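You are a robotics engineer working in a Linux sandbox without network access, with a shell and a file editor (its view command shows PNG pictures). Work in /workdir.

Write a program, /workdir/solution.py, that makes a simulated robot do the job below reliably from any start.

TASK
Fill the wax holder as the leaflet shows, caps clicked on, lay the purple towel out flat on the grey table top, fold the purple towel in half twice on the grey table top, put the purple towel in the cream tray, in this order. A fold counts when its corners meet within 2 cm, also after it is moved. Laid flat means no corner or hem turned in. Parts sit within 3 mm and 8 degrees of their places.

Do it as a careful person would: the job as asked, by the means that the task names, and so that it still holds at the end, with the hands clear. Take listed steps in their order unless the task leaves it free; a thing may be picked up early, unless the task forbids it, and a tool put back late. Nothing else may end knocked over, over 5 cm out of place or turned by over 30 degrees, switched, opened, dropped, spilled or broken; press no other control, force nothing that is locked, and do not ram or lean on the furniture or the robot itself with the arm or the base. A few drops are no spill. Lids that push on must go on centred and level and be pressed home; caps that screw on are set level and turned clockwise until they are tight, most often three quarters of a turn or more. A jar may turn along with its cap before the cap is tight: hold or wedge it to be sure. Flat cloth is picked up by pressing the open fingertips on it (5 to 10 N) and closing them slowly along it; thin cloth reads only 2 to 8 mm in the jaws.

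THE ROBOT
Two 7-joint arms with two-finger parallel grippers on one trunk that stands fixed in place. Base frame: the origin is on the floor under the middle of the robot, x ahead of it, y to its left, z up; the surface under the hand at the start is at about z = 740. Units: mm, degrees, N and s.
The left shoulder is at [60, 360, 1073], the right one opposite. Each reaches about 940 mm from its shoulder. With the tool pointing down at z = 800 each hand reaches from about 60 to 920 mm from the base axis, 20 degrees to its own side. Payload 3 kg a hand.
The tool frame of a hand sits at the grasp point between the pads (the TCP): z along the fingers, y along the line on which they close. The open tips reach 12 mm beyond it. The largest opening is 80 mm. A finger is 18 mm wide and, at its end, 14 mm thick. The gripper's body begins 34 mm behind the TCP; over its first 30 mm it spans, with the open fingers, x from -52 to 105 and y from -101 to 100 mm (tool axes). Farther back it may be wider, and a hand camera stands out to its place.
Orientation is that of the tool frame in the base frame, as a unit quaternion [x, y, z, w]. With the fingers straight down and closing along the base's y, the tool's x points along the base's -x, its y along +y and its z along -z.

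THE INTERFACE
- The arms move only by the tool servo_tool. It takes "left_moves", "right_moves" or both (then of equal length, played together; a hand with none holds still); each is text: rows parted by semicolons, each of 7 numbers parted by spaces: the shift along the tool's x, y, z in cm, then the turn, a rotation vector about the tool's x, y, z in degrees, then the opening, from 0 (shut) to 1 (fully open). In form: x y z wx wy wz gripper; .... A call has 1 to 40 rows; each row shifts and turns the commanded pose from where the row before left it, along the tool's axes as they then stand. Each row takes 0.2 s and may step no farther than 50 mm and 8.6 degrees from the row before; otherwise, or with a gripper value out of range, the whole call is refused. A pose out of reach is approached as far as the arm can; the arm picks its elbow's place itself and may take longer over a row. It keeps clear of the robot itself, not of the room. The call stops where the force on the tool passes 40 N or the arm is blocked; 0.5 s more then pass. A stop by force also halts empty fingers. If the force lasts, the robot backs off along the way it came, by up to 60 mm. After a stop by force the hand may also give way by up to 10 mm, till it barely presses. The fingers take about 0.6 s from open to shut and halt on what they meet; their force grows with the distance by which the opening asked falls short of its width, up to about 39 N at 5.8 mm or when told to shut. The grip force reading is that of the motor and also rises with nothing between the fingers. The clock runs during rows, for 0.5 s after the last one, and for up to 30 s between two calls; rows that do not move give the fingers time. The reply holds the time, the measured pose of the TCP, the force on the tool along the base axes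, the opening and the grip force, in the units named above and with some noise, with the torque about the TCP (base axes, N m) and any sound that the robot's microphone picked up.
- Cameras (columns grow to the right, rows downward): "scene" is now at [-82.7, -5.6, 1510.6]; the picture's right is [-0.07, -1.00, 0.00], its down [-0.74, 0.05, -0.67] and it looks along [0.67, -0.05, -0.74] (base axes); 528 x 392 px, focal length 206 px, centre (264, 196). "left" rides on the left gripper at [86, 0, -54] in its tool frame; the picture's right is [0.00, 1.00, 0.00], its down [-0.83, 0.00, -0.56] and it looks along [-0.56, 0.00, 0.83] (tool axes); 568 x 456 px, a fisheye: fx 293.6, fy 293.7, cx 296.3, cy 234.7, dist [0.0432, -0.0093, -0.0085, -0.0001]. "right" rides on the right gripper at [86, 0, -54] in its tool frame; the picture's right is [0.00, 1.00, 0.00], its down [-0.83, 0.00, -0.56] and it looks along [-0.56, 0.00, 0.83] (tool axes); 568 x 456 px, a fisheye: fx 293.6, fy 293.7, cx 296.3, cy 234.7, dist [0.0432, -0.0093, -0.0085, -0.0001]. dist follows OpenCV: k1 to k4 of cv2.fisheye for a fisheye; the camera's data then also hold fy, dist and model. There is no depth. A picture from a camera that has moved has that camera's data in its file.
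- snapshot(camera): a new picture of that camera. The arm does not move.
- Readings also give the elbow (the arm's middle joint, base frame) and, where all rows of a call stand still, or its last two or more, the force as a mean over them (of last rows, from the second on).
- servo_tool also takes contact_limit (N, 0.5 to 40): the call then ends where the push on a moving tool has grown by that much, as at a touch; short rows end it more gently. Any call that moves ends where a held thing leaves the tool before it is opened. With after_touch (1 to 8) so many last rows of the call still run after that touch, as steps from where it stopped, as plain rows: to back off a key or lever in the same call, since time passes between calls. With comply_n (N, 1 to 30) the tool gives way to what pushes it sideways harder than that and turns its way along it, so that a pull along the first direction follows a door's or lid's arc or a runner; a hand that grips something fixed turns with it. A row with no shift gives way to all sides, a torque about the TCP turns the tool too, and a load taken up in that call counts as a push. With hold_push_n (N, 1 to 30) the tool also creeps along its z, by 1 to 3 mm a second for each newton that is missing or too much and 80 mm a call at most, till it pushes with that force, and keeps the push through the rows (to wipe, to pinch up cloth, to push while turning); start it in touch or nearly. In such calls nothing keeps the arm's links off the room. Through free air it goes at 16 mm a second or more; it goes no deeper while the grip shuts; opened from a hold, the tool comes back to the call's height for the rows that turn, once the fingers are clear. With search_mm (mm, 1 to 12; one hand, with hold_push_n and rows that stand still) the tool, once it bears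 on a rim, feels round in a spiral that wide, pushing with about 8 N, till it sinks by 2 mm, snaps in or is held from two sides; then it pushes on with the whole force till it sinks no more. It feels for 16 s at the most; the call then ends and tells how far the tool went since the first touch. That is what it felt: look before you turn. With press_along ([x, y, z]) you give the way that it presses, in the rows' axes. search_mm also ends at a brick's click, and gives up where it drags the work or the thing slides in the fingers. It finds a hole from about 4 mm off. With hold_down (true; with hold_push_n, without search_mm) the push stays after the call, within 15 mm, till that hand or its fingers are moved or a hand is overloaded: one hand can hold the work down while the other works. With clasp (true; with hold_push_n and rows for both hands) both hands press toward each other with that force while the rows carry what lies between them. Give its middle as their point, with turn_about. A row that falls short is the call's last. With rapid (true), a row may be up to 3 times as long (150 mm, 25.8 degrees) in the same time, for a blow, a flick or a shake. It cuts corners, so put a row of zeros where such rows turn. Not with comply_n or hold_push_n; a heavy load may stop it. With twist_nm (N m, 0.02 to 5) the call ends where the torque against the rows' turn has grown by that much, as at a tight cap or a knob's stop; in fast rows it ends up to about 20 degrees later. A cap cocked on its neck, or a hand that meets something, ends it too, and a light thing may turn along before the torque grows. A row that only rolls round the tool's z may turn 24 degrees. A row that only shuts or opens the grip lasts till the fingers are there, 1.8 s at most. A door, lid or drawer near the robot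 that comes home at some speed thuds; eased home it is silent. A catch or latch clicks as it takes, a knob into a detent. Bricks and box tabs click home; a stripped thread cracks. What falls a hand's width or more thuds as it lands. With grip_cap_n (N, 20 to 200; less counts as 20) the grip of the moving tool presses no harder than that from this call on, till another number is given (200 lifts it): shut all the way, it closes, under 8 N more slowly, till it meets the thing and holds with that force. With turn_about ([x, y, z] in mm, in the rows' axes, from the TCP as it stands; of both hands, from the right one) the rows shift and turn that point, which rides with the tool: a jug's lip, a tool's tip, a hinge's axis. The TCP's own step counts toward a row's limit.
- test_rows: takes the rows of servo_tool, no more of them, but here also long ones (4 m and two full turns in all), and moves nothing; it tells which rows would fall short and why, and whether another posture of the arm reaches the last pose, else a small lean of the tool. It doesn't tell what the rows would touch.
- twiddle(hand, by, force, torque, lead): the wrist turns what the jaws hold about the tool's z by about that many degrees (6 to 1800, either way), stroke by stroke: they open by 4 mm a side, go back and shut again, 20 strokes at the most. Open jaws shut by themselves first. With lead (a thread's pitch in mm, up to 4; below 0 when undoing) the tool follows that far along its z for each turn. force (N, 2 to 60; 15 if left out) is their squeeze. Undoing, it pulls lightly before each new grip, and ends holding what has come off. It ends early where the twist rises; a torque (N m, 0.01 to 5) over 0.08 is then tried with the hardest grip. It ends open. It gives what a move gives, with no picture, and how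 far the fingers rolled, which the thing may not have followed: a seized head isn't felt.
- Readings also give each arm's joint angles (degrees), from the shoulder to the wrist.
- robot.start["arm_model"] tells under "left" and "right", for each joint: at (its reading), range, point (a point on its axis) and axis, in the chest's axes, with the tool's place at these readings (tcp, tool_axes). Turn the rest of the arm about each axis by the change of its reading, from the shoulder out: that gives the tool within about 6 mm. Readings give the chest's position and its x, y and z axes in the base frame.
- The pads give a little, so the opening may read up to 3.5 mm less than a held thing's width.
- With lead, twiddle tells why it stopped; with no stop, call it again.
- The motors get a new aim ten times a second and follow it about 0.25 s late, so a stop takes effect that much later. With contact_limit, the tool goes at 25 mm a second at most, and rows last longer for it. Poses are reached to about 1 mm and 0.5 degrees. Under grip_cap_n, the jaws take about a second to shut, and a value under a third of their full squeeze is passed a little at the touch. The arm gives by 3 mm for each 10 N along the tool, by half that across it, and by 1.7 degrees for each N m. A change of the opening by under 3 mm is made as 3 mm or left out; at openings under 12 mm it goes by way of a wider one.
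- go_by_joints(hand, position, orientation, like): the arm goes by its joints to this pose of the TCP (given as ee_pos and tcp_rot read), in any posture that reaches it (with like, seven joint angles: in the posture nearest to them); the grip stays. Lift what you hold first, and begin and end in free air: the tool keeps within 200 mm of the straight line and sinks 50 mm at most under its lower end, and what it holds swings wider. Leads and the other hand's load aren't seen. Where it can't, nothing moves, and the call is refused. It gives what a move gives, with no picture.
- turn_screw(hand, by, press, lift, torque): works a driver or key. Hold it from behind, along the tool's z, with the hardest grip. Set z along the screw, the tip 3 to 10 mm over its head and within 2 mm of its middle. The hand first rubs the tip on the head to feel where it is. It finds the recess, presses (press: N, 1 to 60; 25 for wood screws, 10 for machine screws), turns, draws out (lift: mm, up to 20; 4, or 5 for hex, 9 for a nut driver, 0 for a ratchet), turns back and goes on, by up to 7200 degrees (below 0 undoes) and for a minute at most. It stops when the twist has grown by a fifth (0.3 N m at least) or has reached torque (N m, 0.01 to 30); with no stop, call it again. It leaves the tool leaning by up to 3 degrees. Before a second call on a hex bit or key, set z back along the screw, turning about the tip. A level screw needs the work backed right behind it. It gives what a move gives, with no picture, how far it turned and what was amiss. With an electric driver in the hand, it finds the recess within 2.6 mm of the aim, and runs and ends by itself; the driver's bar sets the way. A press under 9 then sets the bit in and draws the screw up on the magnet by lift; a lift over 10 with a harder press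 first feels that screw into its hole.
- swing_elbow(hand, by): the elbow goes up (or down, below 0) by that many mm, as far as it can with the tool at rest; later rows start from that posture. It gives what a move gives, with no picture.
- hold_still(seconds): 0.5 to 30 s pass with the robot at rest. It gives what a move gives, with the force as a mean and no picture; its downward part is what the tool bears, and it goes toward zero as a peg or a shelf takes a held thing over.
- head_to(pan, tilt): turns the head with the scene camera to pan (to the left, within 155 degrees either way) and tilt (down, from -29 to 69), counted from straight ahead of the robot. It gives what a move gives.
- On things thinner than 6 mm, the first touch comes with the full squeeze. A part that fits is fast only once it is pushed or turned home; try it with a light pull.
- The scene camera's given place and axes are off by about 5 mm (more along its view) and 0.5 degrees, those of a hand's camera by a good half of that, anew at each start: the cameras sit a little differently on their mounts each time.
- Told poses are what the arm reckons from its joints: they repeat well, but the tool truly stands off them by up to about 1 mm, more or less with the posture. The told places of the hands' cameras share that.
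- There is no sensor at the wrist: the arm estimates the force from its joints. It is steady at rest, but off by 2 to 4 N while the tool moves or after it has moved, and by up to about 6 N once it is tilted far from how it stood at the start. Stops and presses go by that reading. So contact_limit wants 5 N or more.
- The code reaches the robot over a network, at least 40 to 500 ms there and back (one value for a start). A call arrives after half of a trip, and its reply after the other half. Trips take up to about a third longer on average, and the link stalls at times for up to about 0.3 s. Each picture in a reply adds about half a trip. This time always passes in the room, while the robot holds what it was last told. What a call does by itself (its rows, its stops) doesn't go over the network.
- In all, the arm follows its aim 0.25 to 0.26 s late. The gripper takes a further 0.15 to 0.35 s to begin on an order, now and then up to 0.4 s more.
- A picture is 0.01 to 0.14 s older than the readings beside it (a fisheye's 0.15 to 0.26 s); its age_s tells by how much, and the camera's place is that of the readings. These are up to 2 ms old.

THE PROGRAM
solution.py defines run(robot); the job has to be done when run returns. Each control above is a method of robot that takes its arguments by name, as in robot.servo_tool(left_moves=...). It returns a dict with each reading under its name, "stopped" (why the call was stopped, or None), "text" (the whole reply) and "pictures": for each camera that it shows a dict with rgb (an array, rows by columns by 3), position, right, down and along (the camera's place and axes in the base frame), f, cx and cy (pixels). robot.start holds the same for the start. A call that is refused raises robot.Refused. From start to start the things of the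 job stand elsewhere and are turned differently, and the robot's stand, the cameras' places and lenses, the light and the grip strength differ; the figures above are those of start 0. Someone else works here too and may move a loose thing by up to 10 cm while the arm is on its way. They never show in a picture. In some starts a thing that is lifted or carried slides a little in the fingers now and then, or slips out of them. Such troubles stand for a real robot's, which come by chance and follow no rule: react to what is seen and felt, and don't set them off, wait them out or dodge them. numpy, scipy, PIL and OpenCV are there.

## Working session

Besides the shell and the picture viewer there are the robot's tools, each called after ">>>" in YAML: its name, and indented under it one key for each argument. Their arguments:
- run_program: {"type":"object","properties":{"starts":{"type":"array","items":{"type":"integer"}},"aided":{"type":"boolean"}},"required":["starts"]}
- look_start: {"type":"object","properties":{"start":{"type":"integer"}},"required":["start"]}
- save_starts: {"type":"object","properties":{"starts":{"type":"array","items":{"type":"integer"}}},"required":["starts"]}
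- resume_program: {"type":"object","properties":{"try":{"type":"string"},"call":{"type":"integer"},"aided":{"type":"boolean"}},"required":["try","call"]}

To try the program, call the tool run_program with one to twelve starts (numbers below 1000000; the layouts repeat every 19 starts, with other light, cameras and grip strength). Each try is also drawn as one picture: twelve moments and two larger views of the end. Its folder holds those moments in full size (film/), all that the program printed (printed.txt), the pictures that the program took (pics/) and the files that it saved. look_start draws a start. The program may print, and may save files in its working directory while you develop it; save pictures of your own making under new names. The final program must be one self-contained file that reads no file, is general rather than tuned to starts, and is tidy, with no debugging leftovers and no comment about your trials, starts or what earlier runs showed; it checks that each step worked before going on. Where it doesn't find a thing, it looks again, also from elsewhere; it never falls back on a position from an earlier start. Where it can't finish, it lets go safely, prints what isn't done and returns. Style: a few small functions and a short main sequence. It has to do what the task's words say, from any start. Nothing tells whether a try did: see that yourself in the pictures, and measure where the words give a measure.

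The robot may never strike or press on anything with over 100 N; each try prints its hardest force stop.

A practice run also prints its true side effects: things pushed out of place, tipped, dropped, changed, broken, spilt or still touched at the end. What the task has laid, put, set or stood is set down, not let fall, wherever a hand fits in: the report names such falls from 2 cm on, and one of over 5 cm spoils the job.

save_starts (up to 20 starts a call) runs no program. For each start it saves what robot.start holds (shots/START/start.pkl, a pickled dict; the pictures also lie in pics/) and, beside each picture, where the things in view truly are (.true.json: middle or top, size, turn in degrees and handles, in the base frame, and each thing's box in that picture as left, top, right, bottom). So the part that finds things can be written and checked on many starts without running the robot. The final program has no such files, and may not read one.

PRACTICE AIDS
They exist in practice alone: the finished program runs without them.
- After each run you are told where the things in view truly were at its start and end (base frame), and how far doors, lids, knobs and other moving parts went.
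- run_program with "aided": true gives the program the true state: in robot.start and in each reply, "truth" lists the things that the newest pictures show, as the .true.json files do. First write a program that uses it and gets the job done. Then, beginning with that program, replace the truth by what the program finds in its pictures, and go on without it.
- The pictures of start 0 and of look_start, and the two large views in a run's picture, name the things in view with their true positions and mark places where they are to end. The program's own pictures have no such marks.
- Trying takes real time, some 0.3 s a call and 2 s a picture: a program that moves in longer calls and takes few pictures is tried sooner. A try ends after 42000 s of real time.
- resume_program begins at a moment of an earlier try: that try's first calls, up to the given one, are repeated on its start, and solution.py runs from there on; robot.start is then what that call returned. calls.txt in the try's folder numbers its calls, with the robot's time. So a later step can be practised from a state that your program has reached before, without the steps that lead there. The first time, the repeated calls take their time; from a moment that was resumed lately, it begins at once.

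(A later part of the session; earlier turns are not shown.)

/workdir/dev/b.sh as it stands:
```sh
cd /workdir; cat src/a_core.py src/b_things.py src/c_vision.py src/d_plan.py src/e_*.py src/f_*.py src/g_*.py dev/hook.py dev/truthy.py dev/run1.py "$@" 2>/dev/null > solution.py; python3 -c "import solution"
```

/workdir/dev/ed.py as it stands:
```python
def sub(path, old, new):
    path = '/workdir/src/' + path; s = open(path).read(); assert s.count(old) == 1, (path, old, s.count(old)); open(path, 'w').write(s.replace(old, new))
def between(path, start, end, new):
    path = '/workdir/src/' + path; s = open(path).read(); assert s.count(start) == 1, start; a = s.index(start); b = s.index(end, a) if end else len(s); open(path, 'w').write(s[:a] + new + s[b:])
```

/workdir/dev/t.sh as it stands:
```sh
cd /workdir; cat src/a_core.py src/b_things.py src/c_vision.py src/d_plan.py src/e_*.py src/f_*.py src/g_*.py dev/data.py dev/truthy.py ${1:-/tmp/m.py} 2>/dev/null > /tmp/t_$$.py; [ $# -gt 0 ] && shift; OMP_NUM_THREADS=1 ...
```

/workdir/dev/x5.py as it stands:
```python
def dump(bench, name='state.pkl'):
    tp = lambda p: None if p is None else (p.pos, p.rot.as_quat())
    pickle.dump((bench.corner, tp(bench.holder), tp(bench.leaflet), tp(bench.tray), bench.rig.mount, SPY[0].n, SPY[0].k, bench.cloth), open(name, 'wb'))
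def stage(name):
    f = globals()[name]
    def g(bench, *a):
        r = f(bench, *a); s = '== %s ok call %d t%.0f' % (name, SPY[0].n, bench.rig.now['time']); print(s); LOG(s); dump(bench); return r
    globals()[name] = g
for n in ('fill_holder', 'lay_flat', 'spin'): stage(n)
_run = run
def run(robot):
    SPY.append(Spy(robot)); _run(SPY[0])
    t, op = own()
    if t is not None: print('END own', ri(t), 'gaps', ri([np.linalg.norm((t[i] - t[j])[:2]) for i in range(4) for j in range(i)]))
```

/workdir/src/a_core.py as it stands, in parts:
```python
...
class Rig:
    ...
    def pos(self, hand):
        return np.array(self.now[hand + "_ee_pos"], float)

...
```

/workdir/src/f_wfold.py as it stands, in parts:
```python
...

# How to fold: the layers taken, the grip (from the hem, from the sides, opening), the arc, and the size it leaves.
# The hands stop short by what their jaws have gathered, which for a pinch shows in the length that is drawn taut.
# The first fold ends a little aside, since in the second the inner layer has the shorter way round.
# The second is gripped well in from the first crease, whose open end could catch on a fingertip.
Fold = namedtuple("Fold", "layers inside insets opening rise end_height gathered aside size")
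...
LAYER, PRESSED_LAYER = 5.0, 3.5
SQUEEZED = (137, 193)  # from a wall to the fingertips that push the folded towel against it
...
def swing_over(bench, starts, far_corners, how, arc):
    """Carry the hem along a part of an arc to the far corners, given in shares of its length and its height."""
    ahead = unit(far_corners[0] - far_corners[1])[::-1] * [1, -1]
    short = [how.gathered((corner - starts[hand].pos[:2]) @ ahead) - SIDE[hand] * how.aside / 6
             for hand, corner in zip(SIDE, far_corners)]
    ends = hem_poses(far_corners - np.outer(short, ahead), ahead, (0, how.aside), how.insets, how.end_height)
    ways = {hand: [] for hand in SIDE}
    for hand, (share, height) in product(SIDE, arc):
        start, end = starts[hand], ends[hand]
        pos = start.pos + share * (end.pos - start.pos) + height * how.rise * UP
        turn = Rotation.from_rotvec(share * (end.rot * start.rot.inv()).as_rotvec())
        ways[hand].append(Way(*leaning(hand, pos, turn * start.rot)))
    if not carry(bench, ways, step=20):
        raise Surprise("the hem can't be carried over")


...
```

>>> resume_program:
  try: "105_start323"
  call: 276
  aided: true

```text
start 323: the program ran to its end; ended at 791 s after 124 calls; force stops 0; side effects: none; picture: runs/109_start323/film.png
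truly, at the start (base frame, mm): wooden holder middle [481.0, 319.0, 757.0], turned -90.0 degrees; yellow wax cartridge middle [759.0, 122.0, 800.0], turned 152.0 degrees; pink wax cartridge middle [592.0, 348.0, 800.0], turned -95.0 degrees; green oil bottle middle [751.0, 357.0, 788.0], turned -103.0 degrees; blue talc shaker middle [667.0, 192.0, 780.0], turned 85.0 degrees; cartridge cap middle [614.0, 282.0, 753.0], turned -4.0 degrees; cartridge cap middle [600.0, 142.0, 753.0], turned -19.0 degrees; talc cap middle [625.0, 460.0, 748.0], turned -159.0 degrees; purple towel middle [575.0, -109.0, 766.0], its own corners [[517.0, -181.0, 743.0], [609.0, -105.0, 742.0], [653.0, 21.0, 756.0], [438.0, -98.0, 744.0]], 27% lying open; grey table top top [760.0, -50.0, 740.0], turned -90.0 degrees; cream tray inside top [565.0, -385.0, 744.0], turned -90.0 degrees; cream tray middle [565.0, -385.0, 754.0], turned -90.0 degrees
truly, at the end (base frame, mm): wooden holder middle [481.0, 319.0, 757.0], turned -90.0 degrees; yellow wax cartridge middle [514.0, 355.0, 806.0], turned 90.0 degrees; pink wax cartridge middle [514.0, 284.0, 806.0], turned -90.0 degrees; green oil bottle middle [455.0, 354.0, 794.0], turned -58.0 degrees; blue talc shaker middle [456.0, 282.0, 786.0], turned -176.0 degrees; cartridge cap middle [514.0, 284.0, 859.0], turned 90.0 degrees; cartridge cap middle [514.0, 355.0, 859.0], turned -90.0 degrees; talc cap middle [456.0, 282.0, 825.0], turned -27.0 degrees; purple towel middle [598.0, -430.0, 759.0], its own corners [[683.0, -494.0, 747.0], [697.0, -486.0, 776.0], [693.0, -497.0, 756.0], [686.0, -497.0, 751.0]], 24% lying open; grey table top top [760.0, -50.0, 740.0], turned -90.0 degrees; cream tray inside top [565.0, -385.0, 744.0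], turned -90.0 degrees; cream tray middle [565.0, -385.0, 754.0], turned -90.0 degrees
F1 w[4.3, 4.0] | l L380 seen[2,0] end[-42,-43] moved[-2,-1] err[4,-14] | r L384 seen[1,0] end[-37,17] moved[6,3] err[-10,-15]
spun 44
F2 w[5.0, 13.0] pre far[14,-8] near[13,3] | L267 seen[6,6] mid[12,-10] end[-31,-26] moved[-1,-1] | ib,it,ot [[12,-10],[12,0],[-10,1]] max 25
 turn_t ib,it,ot [[13,-9],[12,0],[-9,-1]] max 23 z2,7,21 [-344,-103][-177,106]
 square ib,it,ot [[3,-9],[3,-1],[-6,1]] max 13 z1,7,32 [-270,-118][-120,101]
 gather at call 92
 put_in ib,it,ot [[6,3],[5,13],[-14,14]] max 23 z4,8,19 [-54,-106][103,103]
 square ib,it,ot [[6,3],[6,12],[-13,15]] max 22 z4,8,18 [-53,-69][106,137]
 square ib,it,ot [[3,3],[3,10],[-8,14]] max 16 z4,9,29 [-31,-72][114,137]
```

```bash
cd /workdir; ls runs | tail -4; nproc; uptime; for r in 108_start309 109_start323; do stat -c '%y %n' runs/$r/d001.pkl runs/$r/film.png; done; sed -n '/^FIRST_FOLD/,/^SQUEEZED/p' src/f_wfold.py
```

```text
106_start323
107_start309
108_start309
109_start323
2
 06:58:27 up 23:34,  0 users,  load average: 0.00, 0.00, 0.00
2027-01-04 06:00:46.376429143 +0000 runs/108_start309/d001.pkl
1970-01-01 00:00:00.000000000 +0000 runs/108_start309/film.png
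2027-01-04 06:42:02.158527485 +0000 runs/109_start323/d001.pkl
1970-01-01 00:00:00.000000000 +0000 runs/109_start323/film.png
FIRST_FOLD = Fold(1, 15, (30, 30), 50, 105, 778, lambda taut: 0.9 * (428 - taut), -13, (298, 207))
SECOND_FOLD = Fold(2, 44, (26, 46), 56, 55, 790, lambda taut: 37, -4, (207, 149))
LAYER, PRESSED_LAYER = 5.0, 3.5
SQUEEZED = (137, 193)  # from a wall to the fingertips that push the folded towel against it
```

```bash
cd /workdir; PYTHONPATH=dev python3 - <<'E'
from ed import *
between('f_wfold.py','# How to fold','LAYER, PRESSED_LAYER =','''# How to fold: the layers taken, the grip (from the hem, from the sides, opening), the arc, and the size it leaves.
# The hands stop short by what their jaws have gathered, which shows in how much of the whole length is drawn taut.
# The first fold ends a little aside, since in the second the inner layer has the shorter way round.
# The second is gripped well in from the first crease, whose open end could catch on a fingertip.
Fold = namedtuple("Fold", "layers inside insets opening rise end_height whole aside size")
FIRST_FOLD = Fold(1, 15, (30, 30), 50, 105, 778, 431, -13, (298, 207))
SECOND_FOLD = Fold(2, 44, (26, 46), 56, 55, 790, 307, -4, (207, 149))
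''')
sub('f_wfold.py','how.gathered((corner - starts[hand].pos[:2]) @ ahead)','0.85 * (how.whole - (corner - starts[hand].pos[:2]) @ ahead)')
E
sed -n 1,16p src/f_wfold.py; cat src/b_things.py src/d_plan.py
```

```text
# ---------------------------------------------------------------- folding

# How to fold: the layers taken, the grip (from the hem, from the sides, opening), the arc, and the size it leaves.
# The hands stop short by what their jaws have gathered, which shows in how much of the whole length is drawn taut.
# The first fold ends a little aside, since in the second the inner layer has the shorter way round.
# The second is gripped well in from the first crease, whose open end could catch on a fingertip.
Fold = namedtuple("Fold", "layers inside insets opening rise end_height whole aside size")
FIRST_FOLD = Fold(1, 15, (30, 30), 50, 105, 778, 431, -13, (298, 207))
SECOND_FOLD = Fold(2, 44, (26, 46), 56, 55, 790, 307, -4, (207, 149))
LAYER, PRESSED_LAYER = 5.0, 3.5
SQUEEZED = (137, 193)  # from a wall to the fingertips that push the folded towel against it


def hem_poses(corners, ahead, offset, insets, z):


# ---------------------------------------------------------------- things

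def box(length, width, x=0.0, y=0.0):
    return np.array([[1, 1], [-1, 1], [-1, -1], [1, -1]]) * [length / 2, width / 2] + [x, y]


def disc(diameter, x=0.0, y=0.0):
    angles = np.radians(np.arange(0, 360, 11.25))
    return np.c_[np.cos(angles), np.sin(angles)] * diameter / 2 + [x, y]


def between(start, end, spacing):
    count = int(np.ceil(np.linalg.norm(end - start) / spacing))
    return start + (np.arange(count)[:, None] + 0.5) / count * (end - start)


class Solid:
    """A convex body of one colour, drawn between an outline at its foot and one at its top."""

    def __init__(self, colour, outline, foot, top, taper=(1, 1), lean=0):
        self.colour, self.outline, self.foot, self.top, self.taper = colour, outline, foot, top, taper
        count, middle = len(outline), outline.mean(0)
        low = np.c_[outline, [foot] * count]
        high = np.c_[middle + (outline - middle) * taper + [lean, 0], [top] * count]
        walls = np.cross(np.roll(low, -1, 0) - low, high - low)
        self.normals = np.r_[walls / np.linalg.norm(walls, axis=1)[:, None], [-UP, UP]]
        self.offsets = (self.normals * np.r_[low, low[:1], high[:1]]).sum(1)
        self.corners = np.r_[low, high]
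        edges = [edge for i in range(count) for edge in (
            (low[i - 1], low[i], (i - 1) % count, count), (high[i - 1], high[i], (i - 1) % count, count + 1),
            (low[i], high[i], (i - 1) % count, i))]
        spacing = max(4, np.ptp(outline) / 50)
        marks = [(point, a, b) for start, end, a, b in edges for point in between(start, end, spacing)]
        self.marks = np.array([mark[0] for mark in marks])
        self.faces = np.array([mark[1:] for mark in marks])

    def shifted(self, by):
        return Solid(self.colour, self.outline + by[:2], self.foot + by[2], self.top + by[2], self.taper)

    def depth(self, points):
        """How far the points lie inside."""
        return (self.offsets - points @ self.normals.T).min(-1)

    def blocks(self, eye, points):
        """Whether the body stands between the eye and each point."""
        rate = (points - eye) @ self.normals.T
        share = (self.offsets - 0.3 - self.normals @ eye) / np.where(abs(rate) < 1e-9, 1e-9, rate)
        return np.where(rate < 0, share, 0).max(1) < np.where(rate > 0, share, 1).min(1).clip(max=1)


class Kind:
    """A sort of thing: its solids, the heights to grip it at and the other ways it may lie."""

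    def __init__(self, name, solids, grips=(), falls=()):
        self.name, self.solids, self.grips = name, solids, grips
        self.hollow, self.in_shade = name.endswith("cap"), self
        self.height = max(solid.top for solid in solids)
        self.round = len(solids[0].outline) > 4
        self.spins = range(0, 360, 15 if self.round else 180)
        self.skin = thinned(np.concatenate([np.r_[s.corners, s.marks, faces_of(s)] for s in solids]))
        self.middle = self.height / 2 * UP
        self.rests = [standing(0, 0)] + [self.resting(rot) for rot in falls]

    def resting(self, rot):
        return Pose(at(-rot.apply(self.solids[0].corners.mean(0)), TABLE - rot.apply(self.skin)[:, 2].min()), rot)


def faces_of(solid):
    """Points spread over the walls of a solid."""
    low, high = np.split(solid.corners, 2)
    rings = [low + s * (high - low) for s in np.linspace(0, 1, int((solid.top - solid.foot) / 14) + 2)]
    return np.concatenate([between(ring[i - 1], ring[i], 14) for ring in rings for i in range(len(ring))])


def thinned(points):
    return points[np.sort(np.unique(np.round(points / 7), axis=0, return_index=True)[1])]


def cartridge(colour):
    solids = [Solid(colour, box(43.4, 22.6), 0.3, 100), Solid("white", box(39.5, 18), 100, 114),
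              Solid(colour, box(34, 11), 114, 120, (1, 0.6))]
    return Kind(colour + " cartridge", solids, (93, 99), (ON_FACE, ON_SIDE))


ON_FACE, ON_SIDE, UPSIDE_DOWN = about("x", 90), about("y", 90), about("x", 180)
HOLES = [box(46.4, 25.4, -36, 32), box(46.4, 25.4, 36, 32), disc(36.4, -36, -26), disc(46.4, 36, -26)]
HOLDER = Kind("holder", [Solid("wood", box(148, 124), 0, 34)] + [Solid("dark", hole, 33, 34) for hole in HOLES])
YELLOW, PINK = cartridge("yellow"), cartridge("pink")
TALC = Kind("talc shaker", [Solid("blue", disc(44), 1.5, 70), Solid("white", disc(37.5), 70, 81)], (60, 66, 83), (ON_FACE,))
OIL = Kind("oil bottle", [Solid("green", disc(33.5), 1.5, 64), Solid(None, disc(33.5), 64, 80, (0.5, 0.5)),
                          Solid("green", disc(20), 80, 96)], (92,), (ON_FACE,))
TALC_CAP = Kind("talc cap", [Solid("blue", disc(44), 0, 16.5)], (14,), (ON_FACE,))
CAP = Kind("cartridge cap", [Solid("white", box(44, 23), 0, 26)], (16, 19), (ON_FACE, ON_SIDE))
CAP.in_shade = Kind("cartridge cap", [Solid("shaded", box(44, 23), 0, 26)])
CAP.rim = Kind("rim", [Solid("rim", box(42.5, 21.5), 0, 26)])
CAP.rim.rests = [CAP.resting(UPSIDE_DOWN)]
TALC_CAP.rim = Kind("rim", [Solid("rim", disc(42.5), 0, 16.5)])
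TRAY = Kind("tray", [Solid("white", box(275, 235), 0, 28)])
LEAFLET = Kind("leaflet", [Solid("white", box(193, 420), 0, 265, (0.02, 1), 54)])

# The leaflet's steps: each part with its place in the holder's frame.
STEPS = [(YELLOW, (-36, 32, 6)), (PINK, (36, 32, 6)), (TALC, (36, -26, 6)), (OIL, (-36, -26, 6)),
         (TALC_CAP, (36, -26, 76)), (CAP, (-36, 32, 106)), (CAP, (36, 32, 106))]

# The hand as boxes (lowest corner, highest corner) in the tool frame: palm, back, camera, wrist.
BODY = np.array([[[-22, -102, -112], [22, 102, -34]], [[-52, -18, -86], [0, 18, -44]],
                 [[0, -22, -100], [106, 22, -37]], [[-55, -90, -230], [55, 90, -104]]], float)


def fingers(opening):
    half = opening / 2
    one = np.array([[[-9, half, -6], [9, half + 14, 12]], [[-11, half + 4, -34], [11, half + 27, -6]]])
    return np.concatenate([one, np.sort(one * [1, -1, 1], axis=1)])


def block(low, high):
    return Solid(None, box(*(high - low)[:2], *(high + low)[:2] / 2), low[2], high[2])


HAND = Kind("hand", [block(low - 8, high + 8) for low, high in BODY])


# ---------------------------------------------------------------- planning

# An unfit grip serves only to bring a part to a better place on the table.
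Grip = namedtuple("Grip", "cost tool width unfit")


def corners_of(boxes):
    return np.array([corner for low, high in boxes for corner in product(*zip(low, high))])


def gap(boxes, points):
    """The least distance from the boxes to the points."""
    points = points[(points ** 2).sum(1) < 260 ** 2]
    outside = np.maximum(boxes[:, None, 0] - points, points - boxes[:, None, 1]).clip(0)
    return np.sqrt((outside ** 2).sum(-1).min(initial=1e4))


def ranked(options):
    return sorted((option for option in options if np.isfinite(option[0])), key=lambda option: option[0])


def strain(hand, tool):
    """How awkward a pose of the tool is for the arm; infinite where it is out of reach."""
    wrist, out = wrist_of(hand, tool), unit(at(tool.pos - SHOULDER[hand], 0))
    roll = lean_and_yaw(hand, tool.pos, tool.rot)[1] - heading(out) + 45 * SIDE[hand]
    cramped = max(0, 255 - np.linalg.norm(wrist[:2]))
    if wrist @ out < 170 or not LEAST_REACH < np.linalg.norm(wrist) < 716 or abs(roll) > 158:
        return np.inf
    stretched = max(0, np.linalg.norm(wrist) - 680)
    return stretched + cramped ** 2 / 40 + max(0, abs(roll) + cramped - 120) / 2 + abs(roll) / 50


@lru_cache
def ways_to_hold(kind):
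    """Grips in a part's own frame: from its top and, for one that has fallen, from its other end too."""
    found = []
    for side, height, tilt in product((0,) if kind.round else (0, 90), kind.grips, range(-180, 180, 5)):
        cost = abs(wrap(tilt, 180)) + 1.5 * (height - kind.grips[0])
        if abs(tilt) > 65:
            if abs(tilt) < (120 if kind.hollow else 95) or not kind.hollow and height > kind.grips[0]:
                continue
            height = kind.height - height if kind.hollow else 0.45 * kind.height
        outline = [solid for solid in kind.solids if solid.foot < max(height - 8, 2)][-1].outline
        width, tool = np.ptp(outline[:, int(side == 0)]), Pose(height * UP, facing(side, tilt))
        skin = tool.inv().apply(kind.skin)
        if gap(BODY, skin) > 2.5 and gap(fingers(width + 2), skin) > 0.3:
            found.append(Grip(cost, tool, width, side > 0))
    return found


class Space:
    """The room that a hand has among obstacles, which are given as points."""

    def __init__(self, hand, obstacles):
        self.hand, self.obstacles, self.nearest = hand, obstacles, cKDTree(obstacles)

    def cost(self, tool, opening):
        """The cost of a pose of the hand; infinite where it can't be there."""
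        cost = strain(self.hand, tool)
        if np.isinf(cost) or tool.apply(corners_of(fingers(opening)))[:, 2].min() < TABLE + 1:
            return np.inf
        room = min(tool.apply(corners_of(BODY))[:, 2].min() - TABLE,
                   gap(np.concatenate([BODY, fingers(opening)]), tool.inv().apply(self.obstacles)),
                   self.nearest.query(SHOULDER[self.hand] + wrist_of(self.hand, tool))[0] - WRIST_RADIUS)
        return np.inf if room < 3 else cost + 60 * np.exp(-room / 8)

    def grips(self, kind, pose):
        """For each way to hold a part, the easiest pose of the tool that takes it where it is."""
        turned = [pose * standing(0, 0, spin, 0) for spin in kind.spins]
        if kind.round and lying(pose):
            turned = [one for one in turned if abs(one.rot.apply([0, 1, 0])[2]) < 0.05]
        for grip in ways_to_hold(kind):
            options = []
            for tool in (one * grip.tool for one in turned):
                if tool.tilt() < 119 or abs(tool.rot.apply([0, 1, 0])[2]) > 0.05:
                    continue
                lift = max(0, TABLE + 2.5 - tool.apply(corners_of(fingers(grip.width)))[:, 2].min(),
                           TABLE + 5 - tool.apply(corners_of(BODY))[:, 2].min())
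                if lift < (5 if pose.tilt() < 45 else 9):
                    cost = grip.cost + self.cost(tool.raised(lift), grip.width + 14) + 2 * lift
                    options.append(grip._replace(cost=cost, tool=tool.raised(lift)))
            yield from ranked(options)[:1]

    def seatings(self, kind, held, width, seat):
        """Poses of the tool that put a held part on its seat, the easiest first."""
        tools = [seat * standing(0, 0, spin, 0) * held.inv() for spin in kind.spins]
        return ranked((self.cost(tool, width + 8), tool) for tool in tools if tool.tilt() > 110)

    def set_downs(self, kind, held, width, spots):
        """Poses of the tool that stand a held part on the table, or lay it down if it is held upside down."""
        laid = held.tilt() < 90
        rest = kind.rests[int(laid)]
        turns = [rest.rot * about("z", spin) * held.rot.inv() for spin in kind.spins]
        level = min(turns, key=lambda rot: 3 * abs(rot.apply([0, 1, 0])[2]) + rot.apply(UP)[2])
        if abs(level.apply([0, 1, 0])[2]) > 0.15:
            return []
        tilt = np.degrees(np.arctan2(-level.apply([1, 0, 0])[2], -level.apply(UP)[2]))
        depth, _, height = np.ptp((facing(0, tilt) * held.rot).apply(kind.skin), axis=0)
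        settles = 0.6 * heading([height, depth]) * (height < 30)  # from this lean a low cap settles level by itself
        options, reliefs = [], {(0, 0), (settles / 2, 0), (settles, 0), (0, 14 * kind.hollow)}
        for spot, yaw, (lean, lift) in product(spots, range(0, 360, 45), reliefs):
            tool = Pose(0 * UP, facing(yaw, tilt - lean * np.sign(tilt)))
            points = (tool * held).apply(kind.skin)
            tool = Pose(at(spot - points.mean(0)[:2], TABLE + lift - points[:, 2].min()), tool.rot)
            top = (tool * held).apply(kind.height * UP)
            from_top = Pose(at(top, TABLE + 20), facing(heading(top[:2] - spot), -35))
            regrip = 150 + min(200, self.cost(from_top, width + 20)) if laid else 0
            options.append((self.cost(tool, width + 20) + lean + 3 * lift + abs(tilt) / 2 + regrip, tool))
        return ranked(options)

    def eased(self, tool):
        """The pose shifted toward or away from the shoulder, to where the arm turns the hand freely."""
        out = (tool.pos - SHOULDER[self.hand]) * [1, 1, 0]
        reach = np.linalg.norm(out)
        return Pose(tool.pos + out * (np.clip(reach, 400, 620) / reach - 1), tool.rot)

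    def route(self, start, end, load=None):
        """Ways from one pose to another: up, across above all parts and clear of the obstacles, and down.

        The load is given as points in the tool frame; it is allowed to hang lower than it was gripped.
        """
        boxes = np.array([*BODY, *fingers(80)] + ([] if load is None else [[load.min(0), load.max(0)]]))
        stops = [start, self.eased(start), self.eased(end), end]
        poses = path(self.hand, Way(*start), [Way(*stop) for stop in stops], 25, 12)
        hang = min(pose.rot.apply(corners_of(boxes))[:, 2].min() for pose in poses) - 25 * (load is not None)
        lowest = max(ABOVE_PARTS - hang, start.pos[2], end.pos[2])
        for height in np.arange(lowest, max(lowest + 1, 1250), 15):
            frames = (Pose(at(pose.pos, height), pose.rot) for pose in poses)
            if all(gap(boxes, frame.inv().apply(self.obstacles)) > 10 for frame in frames):
                break
        return [Way(at(stop.pos, height), stop.rot) for stop in stops] + [Way(*end)]
```

```bash
cd /workdir; cat src/e_holder.py
```

```text
# ---------------------------------------------------------------- the table

# Where the hands look over the table from: x, y, yaw and tilt.
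STATIONS = [(540, 330, 0, -15), (720, 380, 0, -10), (680, 200, -90, -15), (700, 300, -170, -20),
            (560, 520, -90, -15), (500, 120, -30, -15), (640, -20, -30, -10), (800, 150, -20, 0)]
PARKED = {hand: np.array([480, 520 * side, HIGH]) for hand, side in SIDE.items()}
Hold = namedtuple("Hold", "hand part pose width unfit first_seen")


class Part:
    def __init__(self, kind, seat):
        self.kind, self.seat = kind, standing(seat[0], seat[1], 0, seat[2])
        self.pose, self.placed, self.snapped, self.tried = None, False, not kind.hollow, []


class Bench:
    """What is known of the things on the table, and the one hand that works among them at a time."""

    def __init__(self, rig):
        self.rig, self.hand = rig, "right"
        self.parts = [Part(*step) for step in STEPS]
        self.corner = self.holder = self.leaflet = self.tray = self.hold = self.towel = self.place = None
        self.cloth, self.views = np.zeros((0, 3)), []

    def tool(self):
        return self.rig.tool(self.hand)

    def load(self):
        """The kind and the pose in the tool frame of what the working hand holds, as a list."""
        return [(self.hold.part.kind, self.hold.pose)] if self.hold and self.hold.hand == self.hand else []

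    def things(self, without=()):
        found = [(HOLDER, self.holder), (LEAFLET, self.leaflet), (TRAY, self.tray)]
        for part in self.parts:
            pose = self.holder * part.seat if part.placed else part.pose
            found.append((part.kind, None if part in without else pose))
        return [(kind, pose) for kind, pose in found if pose is not None and kind not in without]

    def in_view(self, without=()):
        """The things that may hide something in a picture, the held part too."""
        return self.things(without) + [(kind, self.tool() * pose) for kind, pose in self.load()]

    def space(self, without=(), hand=None):
        points = [pose.apply(kind.skin) for kind, pose in self.things(without)]
        return Space(hand or self.hand, np.concatenate([self.cloth, *points]))

    def filled_holder(self):
        return Kind("holder", HOLDER.solids + [solid.shifted(part.seat.pos) for part in self.parts if part.placed
                                               for solid in part.kind.solids])

    def base_of(self, part):
        """The part that a cap goes on."""
        return next((other for other in self.parts[:self.parts.index(part)]
                     if np.allclose(other.seat.pos[:2], part.seat.pos[:2])), None)

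    def route_to(self, end, opening=None):
        ways = self.space().route(self.tool(), end, *[pose.apply(kind.skin) for kind, pose in self.load()])
        return [ways[0], ways[1]._replace(opening=opening), *ways[2:]]

    def move(self, ways, **limits):
        arrived = self.rig.move({self.hand: ways}, **limits)
        if self.load() and self.rig.width(self.hand) < self.hold.width - 10:
            self.hold = None
            self.rig.wait(3)
            raise Surprise("the part slipped out")
        return arrived

    def follow(self, ways, **limits):
        if not self.move(ways, **limits):
            raise Surprise("the hand did not arrive")

    def rise(self):
        self.move([Way(self.tool().pos + 30 * UP)], step=8)
        self.move([Way(at(self.tool().pos, max(self.tool().pos[2], ABOVE_PARTS + 25)))])

    def park(self, hand):
        """Take a hand to its side, keeping low on the way so as to pass under the other arm."""
        self.hand = hand
        ways = self.route_to(Pose(at(PARKED[hand], ABOVE_PARTS + 25), facing()))
        self.move([*ways[:-1], Way(PARKED[hand])])
        if not self.load():
            self.rig.unwind(hand)

    def use(self, hand):
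        """Give the table to one hand; the other waits at its side."""
        if np.linalg.norm(self.rig.pos(OTHER[hand]) - PARKED[OTHER[hand]]) > 30:
            self.park(OTHER[hand])
        self.hand = hand
        if self.rig.wound(hand) and not self.load():
            self.park(hand)

    def look_from(self, tool):
        """A picture from a pose, or from above it where there is no room."""
        self.move(self.route_to(tool, None if self.load() else 80)[:None if self.space().cost(tool, 80) < 25 else -1])
        return self.rig.look(self.hand)

    def views_from(self, stations, height=HIGH):
        return [self.look_from(Pose(at(place, height), facing(yaw, tilt))) for *place, yaw, tilt in stations]


def calibrated(views, holder, things=(), slack=ON_TABLE):
    """Learn how a camera sits on its hand from its views of the holder; return the holder's pose."""
    for _ in range(3):
        holder, score, _ = fit(views, HOLDER, holder, things, slack, calibrate=True)
    if score > 0.5:
        return holder
    views[0].mount[:] = 0


def calibrate_right(bench):
    for height in (950, 1000, HIGH):
        bench.use("right")
        out = (bench.holder.pos - SHOULDER["right"]) * [1, 1, 0]
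        short = max(150, np.linalg.norm(out) - 700)
        x, y, _ = bench.holder.pos - short * unit(out)
        tilt = heading([height - 720, short + 86]) - 48
        views = bench.views_from([(x, y, heading(out) + turn, tilt) for turn in (-55, 0, 55)], height)
        if calibrated(views, bench.holder, bench.things([HOLDER]), np.zeros(6)):
            return
        survey(bench)
    raise Failed("the right hand's camera does not show the holder")


def find_tray(bench):
    """Find the tray by its light floor and its rim."""
    bench.use("right")
    x, views = max(bench.corner[0] + 230, 440), []
    for y in (-380, -260, -500):
        views += bench.views_from([(x, y, 0, -25), (x - 40, y + 50, 90, -25)])
        light = evidence(views, "white", 4) * (room_on_table(bench.corner, bench.things([TRAY])) > 24)
        outline = largest_patch(light > 0.35 * ndimage.uniform_filter(light, 25).max(), GRID)
        middle, sides, yaw = cv2.minAreaRect(outline.astype(np.float32))
        found = fit(views, TRAY, standing(*middle, wrap(yaw + 90 * (sides[0] < sides[1]), 180)))
        if np.allclose(sorted(sides), [215, 260], atol=40) and found.score > 0.25:
            bench.tray = found.pose
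            return
    raise Failed("the tray can't be found")


def holder_views(bench, height):
    x, y = max(bench.holder.pos[0], 420), bench.holder.pos[1]
    bench.use("left")
    return bench.views_from([(x, y, -120, -10), (x, y, -10, -10)], height)


def survey(bench, thorough=False, calibrate=False):
    """Find the holder and all things round it afresh, from more places if one of them is missing."""
    bench.use("left")
    for stations in (STATIONS[:4], STATIONS, STATIONS[3:])[thorough:]:
        views = bench.views_from(stations) + (holder_views(bench, 980) if thorough else [])
        missing = find_fixtures(bench, views)
        if calibrate and not missing:
            bench.holder = calibrated(views + holder_views(bench, ABOVE_PARTS + 15), bench.holder)
        missing = missing or ("holder" if bench.holder is None else find_parts(bench, views))
        if not missing:
            return
    raise Failed("the %s can't be found" % missing)


def find_fixtures(bench, views):
    """Find the table's edge, the towel, the leaflet and the holder; name what is missing."""
    if bench.corner is None:
        bench.corner = table_corner(views)
    bench.cloth = np.concatenate([
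        np.insert(GRID[::3, ::3][evidence(views, "purple", height)[::3, ::3] > 0.6], 2, TABLE + height, axis=1)
        for height in LEVELS[:4]])
    leaflet = search(views, LEAFLET, bench.corner, count=5)
    holder = search(views, bench.filled_holder(), bench.corner, last_seen=bench.holder)
    if leaflet.score > 0.25:
        bench.leaflet = leaflet.pose
    if holder.score > 0.35:
        bench.holder = holder.pose
    return "holder" if holder.score <= 0.35 else "leaflet" if bench.leaflet is None else None


def find_parts(bench, views):
    """Find the loose parts, the tall ones first; name one that is missing."""
    loose = [part for part in bench.parts if not part.placed and not (bench.hold and bench.hold.part is part)]
    for part in loose:
        part.pose = None
    for part in sorted(loose[::-1], key=lambda part: -part.kind.height):
        for kind, least in [(part.kind, 0.55 if part.kind.hollow else 0.4)] + [(CAP.rim, 0.62)] * (part.kind is CAP):
            found = search(views, kind, bench.corner, bench.things())
            if found.score > least:
                part.pose = found.pose
                break
    if loose and loose[0].pose is None and not bench.hold:
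        loose[0].placed = on_its_seat(bench, loose[0], views)
    return next((part.kind.name for part in loose if part.pose is None and not part.placed), None)


def on_its_seat(bench, part, views):
    """Whether the views show the part where it belongs."""
    seat, kind = bench.holder * part.seat, part.kind.in_shade
    found = fit(views, kind, seat, bench.things([part]), slack=[1, 1, 2, 1, 1, 1])
    off = (seat.inv() * found.pose).apply(kind.middle) - kind.middle
    return found.score > 0.3 and np.linalg.norm(off) < 4


# ---------------------------------------------------------------- the holder

def free_spots(bench, part, hand):
    """A few roomy places on the table within easy reach of the left hand and of the given one."""
    room = room_on_table(bench.corner, bench.things([part]))
    room = np.minimum(room, cKDTree(np.r_[bench.cloth[:, :2], [[0, 0]]]).query(GRID)[0])
    awkward = sum(abs(np.linalg.norm(GRID - SHOULDER[one][:2], axis=2) - 560).clip(130) for one in ("left", hand))
    worth = room.clip(max=120) + room / 100 - awkward / 3
    peaks = np.argwhere((worth == ndimage.maximum_filter(worth, 15)) & (room > 45))
    return [GRID[tuple(peak)] for peak in sorted(peaks, key=lambda peak: -worth[tuple(peak)])[:3]]


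def best_hand(bench, part):
    """The hand that reaches a part's seat most easily, and at what cost."""
    options = []
    for hand, extra in (("left", 0), ("right", 45)):
        space, seat = bench.space([part, bench.base_of(part)], hand), bench.holder * part.seat
        for grip in ways_to_hold(part.kind):
            if not grip.unfit and grip.cost + extra < min(options, default=[150])[0]:
                seatings = space.seatings(part.kind, grip.tool.inv(), grip.width, seat)
                options += [(grip.cost + cost + extra, hand) for cost, _ in seatings[:1]]
    return min(options, default=(np.inf, "left"))


def placings(bench, part, held, width, unfit, spots, detour):
    """Where the tool can leave a held part: on its seat or, dearer, on the table for a better grip."""
    seats = [] if unfit else bench.space([part, bench.base_of(part)]).seatings(
        part.kind, held, width, bench.holder * part.seat)
    tables = bench.space([part]).set_downs(part.kind, held, width, spots)
    return [(cost, tool, True) for cost, tool in seats[:3]] + [(cost + detour, tool, False) for cost, tool in tables[:2]]


def choose_grip(bench, part):
    """The easiest grip with which an arm can also go on to put the part down; one that was tried counts for less."""
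    least, seater = best_hand(bench, part)
    if np.isinf(least):
        raise Failed("the place of the %s can't be reached" % part.kind.name)
    spots = free_spots(bench, part, seater)[:1 if part.pose.tilt() < 45 else 3]
    for hand in sorted(SIDE, key=lambda hand: hand != seater):
        grips, plans = ranked(bench.space([part], hand).grips(part.kind, part.pose)), []
        if grips:
            bench.use(hand)
        for grip in grips:
            options = placings(bench, part, grip.tool.inv() * part.pose, grip.width, grip.unfit, spots, least + 110)
            repeats = sum(grip.tool.near(old, 25, 18) for old in part.tried)
            plans += [(grip.cost + cost + 80 * repeats, grip, tool) for cost, tool, _ in options if repeats < 3]
        for _, grip, tool in ranked(plans)[:40]:
            load = (grip.tool.inv() * part.pose).apply(part.kind.skin)
            if bench.rig.can(hand, bench.route_to(grip.tool) + bench.space([part]).route(grip.tool, tool, load)):
                part.tried.append(grip.tool)
                return grip
    shove(bench, part)
    raise Surprise("the %s had to be moved" % part.kind.name)


def touch(bench, tool):
    """Lower the shut fingertips on what stands below a pose."""
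    bench.follow(bench.route_to(tool.raised(30), 0))
    bench.move([Way(*tool.raised(-4))], step=3, contact_limit=6)


def shoves(bench, part):
    """Ways to slide a low part under the fingertips to where it can be gripped, the best first."""
    points, options = part.pose.apply(part.kind.skin), []
    top = at(part.pose.apply(part.kind.solids[0].corners.mean(0)), points[:, 2].max() + 12)
    room, axis = room_on_table(bench.corner, bench.things([part])), heading(part.pose.rot.apply(UP))
    rolls = part.kind.round and lying(part.pose)
    for hand, turn, by in product(SIDE, range(0, 360, 180 if rolls else 45), (40, 100, 160)):
        space, shifts = bench.space([part], hand), np.linspace(0, about("z", axis + turn).apply([by, 0, 0]), by // 30 + 1)
        if top[2] < TABLE + 60 and room_at(room, points + shifts[1:, None]).min() > 0:
            rots = [leaning(hand, top, facing(yaw), 45).rot for yaw in axis + np.arange(0, 360, 22.5)]
            for cost, rot in ranked((max(space.cost(Pose(top + shift, rot), 0) for shift in shifts), rot) for rot in rots)[:1]:
                grips = space.grips(part.kind, Pose(part.pose.pos + shifts[-1], part.pose.rot))
                cost += min([grip.cost for grip in grips] + [500]) - 2 * room_at(room, top + shifts)[-1].clip(max=110)
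                options.append((cost, hand, Pose(top, rot), shifts[-1]))
    return ranked(options)


def shove(bench, part):
    for _, hand, tool, shift in shoves(bench, part)[:1]:
        bench.use(hand)
        touch(bench, tool)
        bench.move([Way(bench.tool().pos + shift)], step=8, hold_push_n=5)
        return bench.rise()
    raise Failed("the %s can't be reached" % part.kind.name)


def find_open_end(bench, part):
    """Tell from close by which way round a fallen cap lies: its open end shows a rim and is darker inside."""
    options = []
    for pose in (part.pose, part.pose * Pose(2 * part.kind.middle, UPSIDE_DOWN)):
        mouth, score = -pose.rot.apply(UP), 0.25
        if mouth[2] > -0.5:
            eye = at(pose.pos + 110 * mouth, TABLE + 75)
            tools = [Pose(eye + about("z", yaw).apply([86, 0, 0]), facing(yaw, -20 * mouth[2]))
                     for yaw in heading(-mouth) + np.array([0, -45, 45])]
            hand, tool = min(product(SIDE, tools), key=lambda one: strain(*one) + 20 * (one[0] != bench.hand))
            bench.use(hand)
            view = bench.look_from(tool)
            score = fit([view], part.kind.rim, pose, bench.things([part]), slack=[1, 1, 0, 0, 0, 1], reaches=(4, 2)).score
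            score += 0.1 * np.log(view.level / (1 + sample(view.soft, view.project([pose.pos])).max()))
        options.append((-score, pose))
    part.pose = ranked(options)[0][1]


def held_pose(view, kind, pose):
    """A gripped part's pose in the tool frame, as the hand's camera sees it."""
    found = fit([view], kind.in_shade, view.tool * pose, slack=[0.5, 0.5, 0.5, 0, 0, 0], reaches=(6, 3, 2))
    return view.tool.inv() * found.pose


def slide_of(view, kind, pose):
    """How far a gripped part has slid from a pose, down or along the fingers, in the tool frame."""
    start = view.tool * pose
    fits = [fit([view], kind.in_shade, frame * nudge([0, 0, by, 0, 0, 0]) * frame.inv() * start,
                slack=[0.1, 0.1, 1, 0, 0, 0], frame=frame, reaches=(4, 2))
            for frame in (Pose(start.pos, DOWN), view.tool) for by in range(0, 31, 3)]
    best = max(fits, key=lambda found: found.score)
    slide = view.tool.rot.inv().apply(best.pose.pos - start.pos)
    return slide * (best.score > fits[0].score + 0.1 or np.linalg.norm(fits[0].pose.pos - best.pose.pos) < 2)


def seen_close(bench, part):
    """The pose of the part below the hand, in whose shadow it may lie."""
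    view, kind = bench.rig.look(bench.hand), part.kind
    for looks in (CAP.rim if kind is CAP and part.pose.tilt() > 135 else kind, kind.in_shade):
        found = fit([view], looks, part.pose, bench.things([part]), [5, 5, 0, 0, 0, 5 * (lying(part.pose) or not kind.round)])
        if found.score > 0.3 and np.linalg.norm(found.pose.pos - part.pose.pos) < 8:
            return found.pose
    raise Surprise("the %s is not where it was" % kind.name)


def pick_up(bench, part):
    grip = choose_grip(bench, part)
    rig, hand, kind = bench.rig, bench.hand, part.kind
    top = part.pose.apply(kind.skin)[:, 2].max()
    bench.follow(bench.route_to(grip.tool.raised(top + 30 - grip.tool.pos[2]), grip.width + 14))
    seen = seen_close(bench, part)
    aim = seen * part.pose.inv() * grip.tool
    bench.follow([Way(at(aim.pos, rig.pos(hand)[2]), aim.rot), Way(aim.pos)], contact_limit=8)
    rig.stay([hand], 0)
    if abs(rig.width(hand) - grip.width) > 4:
        rig.stay([hand], grip.width + 14)
        raise Surprise("the %s is not in the jaws" % kind.name)
    view = rig.look(hand)
    off = aim.inv() * view.tool
    held = (aim * nudge(np.r_[off.pos, off.rot.as_rotvec(degrees=True)] * [1, 0, 1, 0, 1, 0])).inv() * seen
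    bench.hold = Hold(hand, part, held, grip.width, grip.unfit, held_pose(view, kind, held))
    part.pose = None


def note_sliding(bench, view):
    hold = bench.hold
    slide = slide_of(view, hold.part.kind, hold.first_seen)
    if np.linalg.norm(slide) > 2:
        shift = Pose(slide, Rotation.identity())
        bench.hold = hold._replace(pose=shift * hold.pose, first_seen=shift * hold.first_seen)


def let_go(bench, room):
    bench.rig.stay([bench.hand], bench.hold.width + room)
    bench.hold = None
    bench.rise()


def set_on_table(bench, tool):
    bench.follow(bench.route_to(tool.raised(25)))
    bench.move([Way(*tool.raised(-5))], step=3, contact_limit=6)
    let_go(bench, 20)


def seen_seat(bench, part, view):
    """Where the part is to go, from a close view of the holder and, for a cap, of the part below it."""
    found = fit([view], HOLDER, bench.holder, bench.in_view([HOLDER]), slack=[5, 5, 0, 0, 0, 3])
    if found.seen > 15:
        if found.score < 0.4 or np.linalg.norm(found.pose.pos - bench.holder.pos) > 10:
            raise Surprise("the holder is not where it was")
        bench.holder = found.pose
    base = bench.base_of(part)
    if not base:
        return bench.holder * part.seat
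    below = fit([view], base.kind, bench.holder * base.seat, bench.in_view([base]),
                slack=[0.3, 0.3, 0, 0, 0, 0.5], reaches=(4, 2))
    return below.pose * base.seat.inv() * part.seat


def aim_at(seat, hold, tool):
    """The pose of the tool, turned as little as may be, that puts the held part on the seat."""
    spin = heading((seat.inv() * tool * hold.pose).rot.apply([1, 0, 0]))
    return seat * standing(0, 0, spin if hold.part.kind.round else spin - wrap(spin, 180), 0) * hold.pose.inv()


def lower_in(bench, part, tool):
    """Lower the held part onto its seat, trying a little aside where it meets a rim."""
    rig, base = bench.rig, bench.base_of(part)
    rim = (base.seat.pos[2] + base.kind.height if base else HOLDER.height) - part.seat.pos[2]
    for aside in ((0, 0), (0, 0), (1.6, 0), (-1.6, 0), (0, 1.6), (0, -1.6), (3.2, 0), (-3.2, 0)):
        bench.follow([Way(*tool.raised(rim + 6))], step=15)
        tool = aim_at(seen_seat(bench, part, rig.look(bench.hand)), bench.hold, tool)
        aim = Pose(tool.pos + about("z", heading(tool.rot.apply([1, 0, 0]))).apply([*aside, 0]), tool.rot)
        bench.follow([Way(*aim.raised(rim + 4))])
        bench.move([Way(*aim.raised(-2))], step=3, contact_limit=9)
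        if bench.tool().pos[2] < tool.pos[2] + (rim - 4 if base else 8):
            return
        bench.move([Way(at(bench.tool().pos, tool.pos[2] + rim + 35))], step=10)
        note_sliding(bench, rig.look(bench.hand))
        tool = aim_at(bench.holder * part.seat, bench.hold, tool)
    bench.hold = bench.hold._replace(unfit=True)
    raise Surprise("the %s does not go in" % part.kind.name)


def press(bench, force):
    """Press straight down; tell whether a cap snapped home."""
    snapped = bench.rig.heard("snap")
    bench.rig.stay([bench.hand], rows=8, hold_push_n=force, press_along=bench.tool().rot.inv().apply(-UP).tolist())
    return snapped or bench.rig.heard("snap")


def put_down(bench):
    """Put the held part on its seat or, where this grip does not allow that, on the table."""
    hand, part, held, width, unfit, _ = bench.hold
    bench.use(hand)
    least, seater = best_hand(bench, part)
    options = ranked(placings(bench, part, held, width, unfit, free_spots(bench, part, seater), min(least, 150) + 110))
    tool, seated = next(((tool, seated) for _, tool, seated in options if bench.rig.can(hand, bench.route_to(tool))),
                        (None, False))
    if tool is None:
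        raise Failed("there is no place for the %s" % part.kind.name)
    bench.follow(bench.route_to(tool)[:-1])
    view = bench.rig.look(hand)
    note_sliding(bench, view)
    if not seated:
        set_on_table(bench, (tool * held * bench.hold.pose.inv()))
        return survey(bench)
    lower_in(bench, part, aim_at(seen_seat(bench, part, view), bench.hold, tool))
    part.snapped = part.snapped or press(bench, 26)
    let_go(bench, 8)
    part.placed = (not part.snapped or on_its_seat(bench, part, [bench.rig.look(hand)])
                   or on_its_seat(bench, part, holder_views(bench, 950)))
    if not part.placed:
        raise Surprise("the %s does not sit right" % part.kind.name)


def press_cap_home(bench, part):
    """Press a cap that was not heard to snap with the shut fingertips, and feel whether it is home."""
    bench.use(best_hand(bench, part)[1])
    tips, proud = Pose((part.kind.height + 12) * UP, facing()), np.inf
    for _, tool in bench.space([part, bench.base_of(part)]).seatings(part.kind, tips.inv(), 0, bench.holder * part.seat)[:1]:
        touch(bench, tool)
        press(bench, 30)
        proud = bench.tool().pos[2] - tool.pos[2]
        bench.rise()
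    part.placed = part.snapped = abs(proud) < 2.5
    if not part.placed:
        raise Surprise("the %s does not sit right" % part.kind.name)


def fill_holder(bench):
    for part in bench.parts:
        lost = False
        for attempt in range(12):
            try:
                if lost:
                    lost = survey(bench, thorough=True)
                if not part.placed:
                    if not bench.hold:
                        if part.kind.hollow and (attempt or lying(part.pose)):
                            find_open_end(bench, part)
                        pick_up(bench, part)
                    put_down(bench)
                if part.placed and not part.snapped:
                    press_cap_home(bench, part)
            except Surprise as surprise:
                print("looking again:", surprise)
                lost = True
            if part.placed and part.snapped:
                break
        else:
            raise Failed("the %s is not in its place" % part.kind.name)
```

```bash
cd /workdir; sh dev/b.sh dev/tw.py dev/fl.py dev/x5.py; sh dev/t.sh dev/dry.py 2>&1 | tail -3
```

```text
dry ok 106
dry ok 107
```

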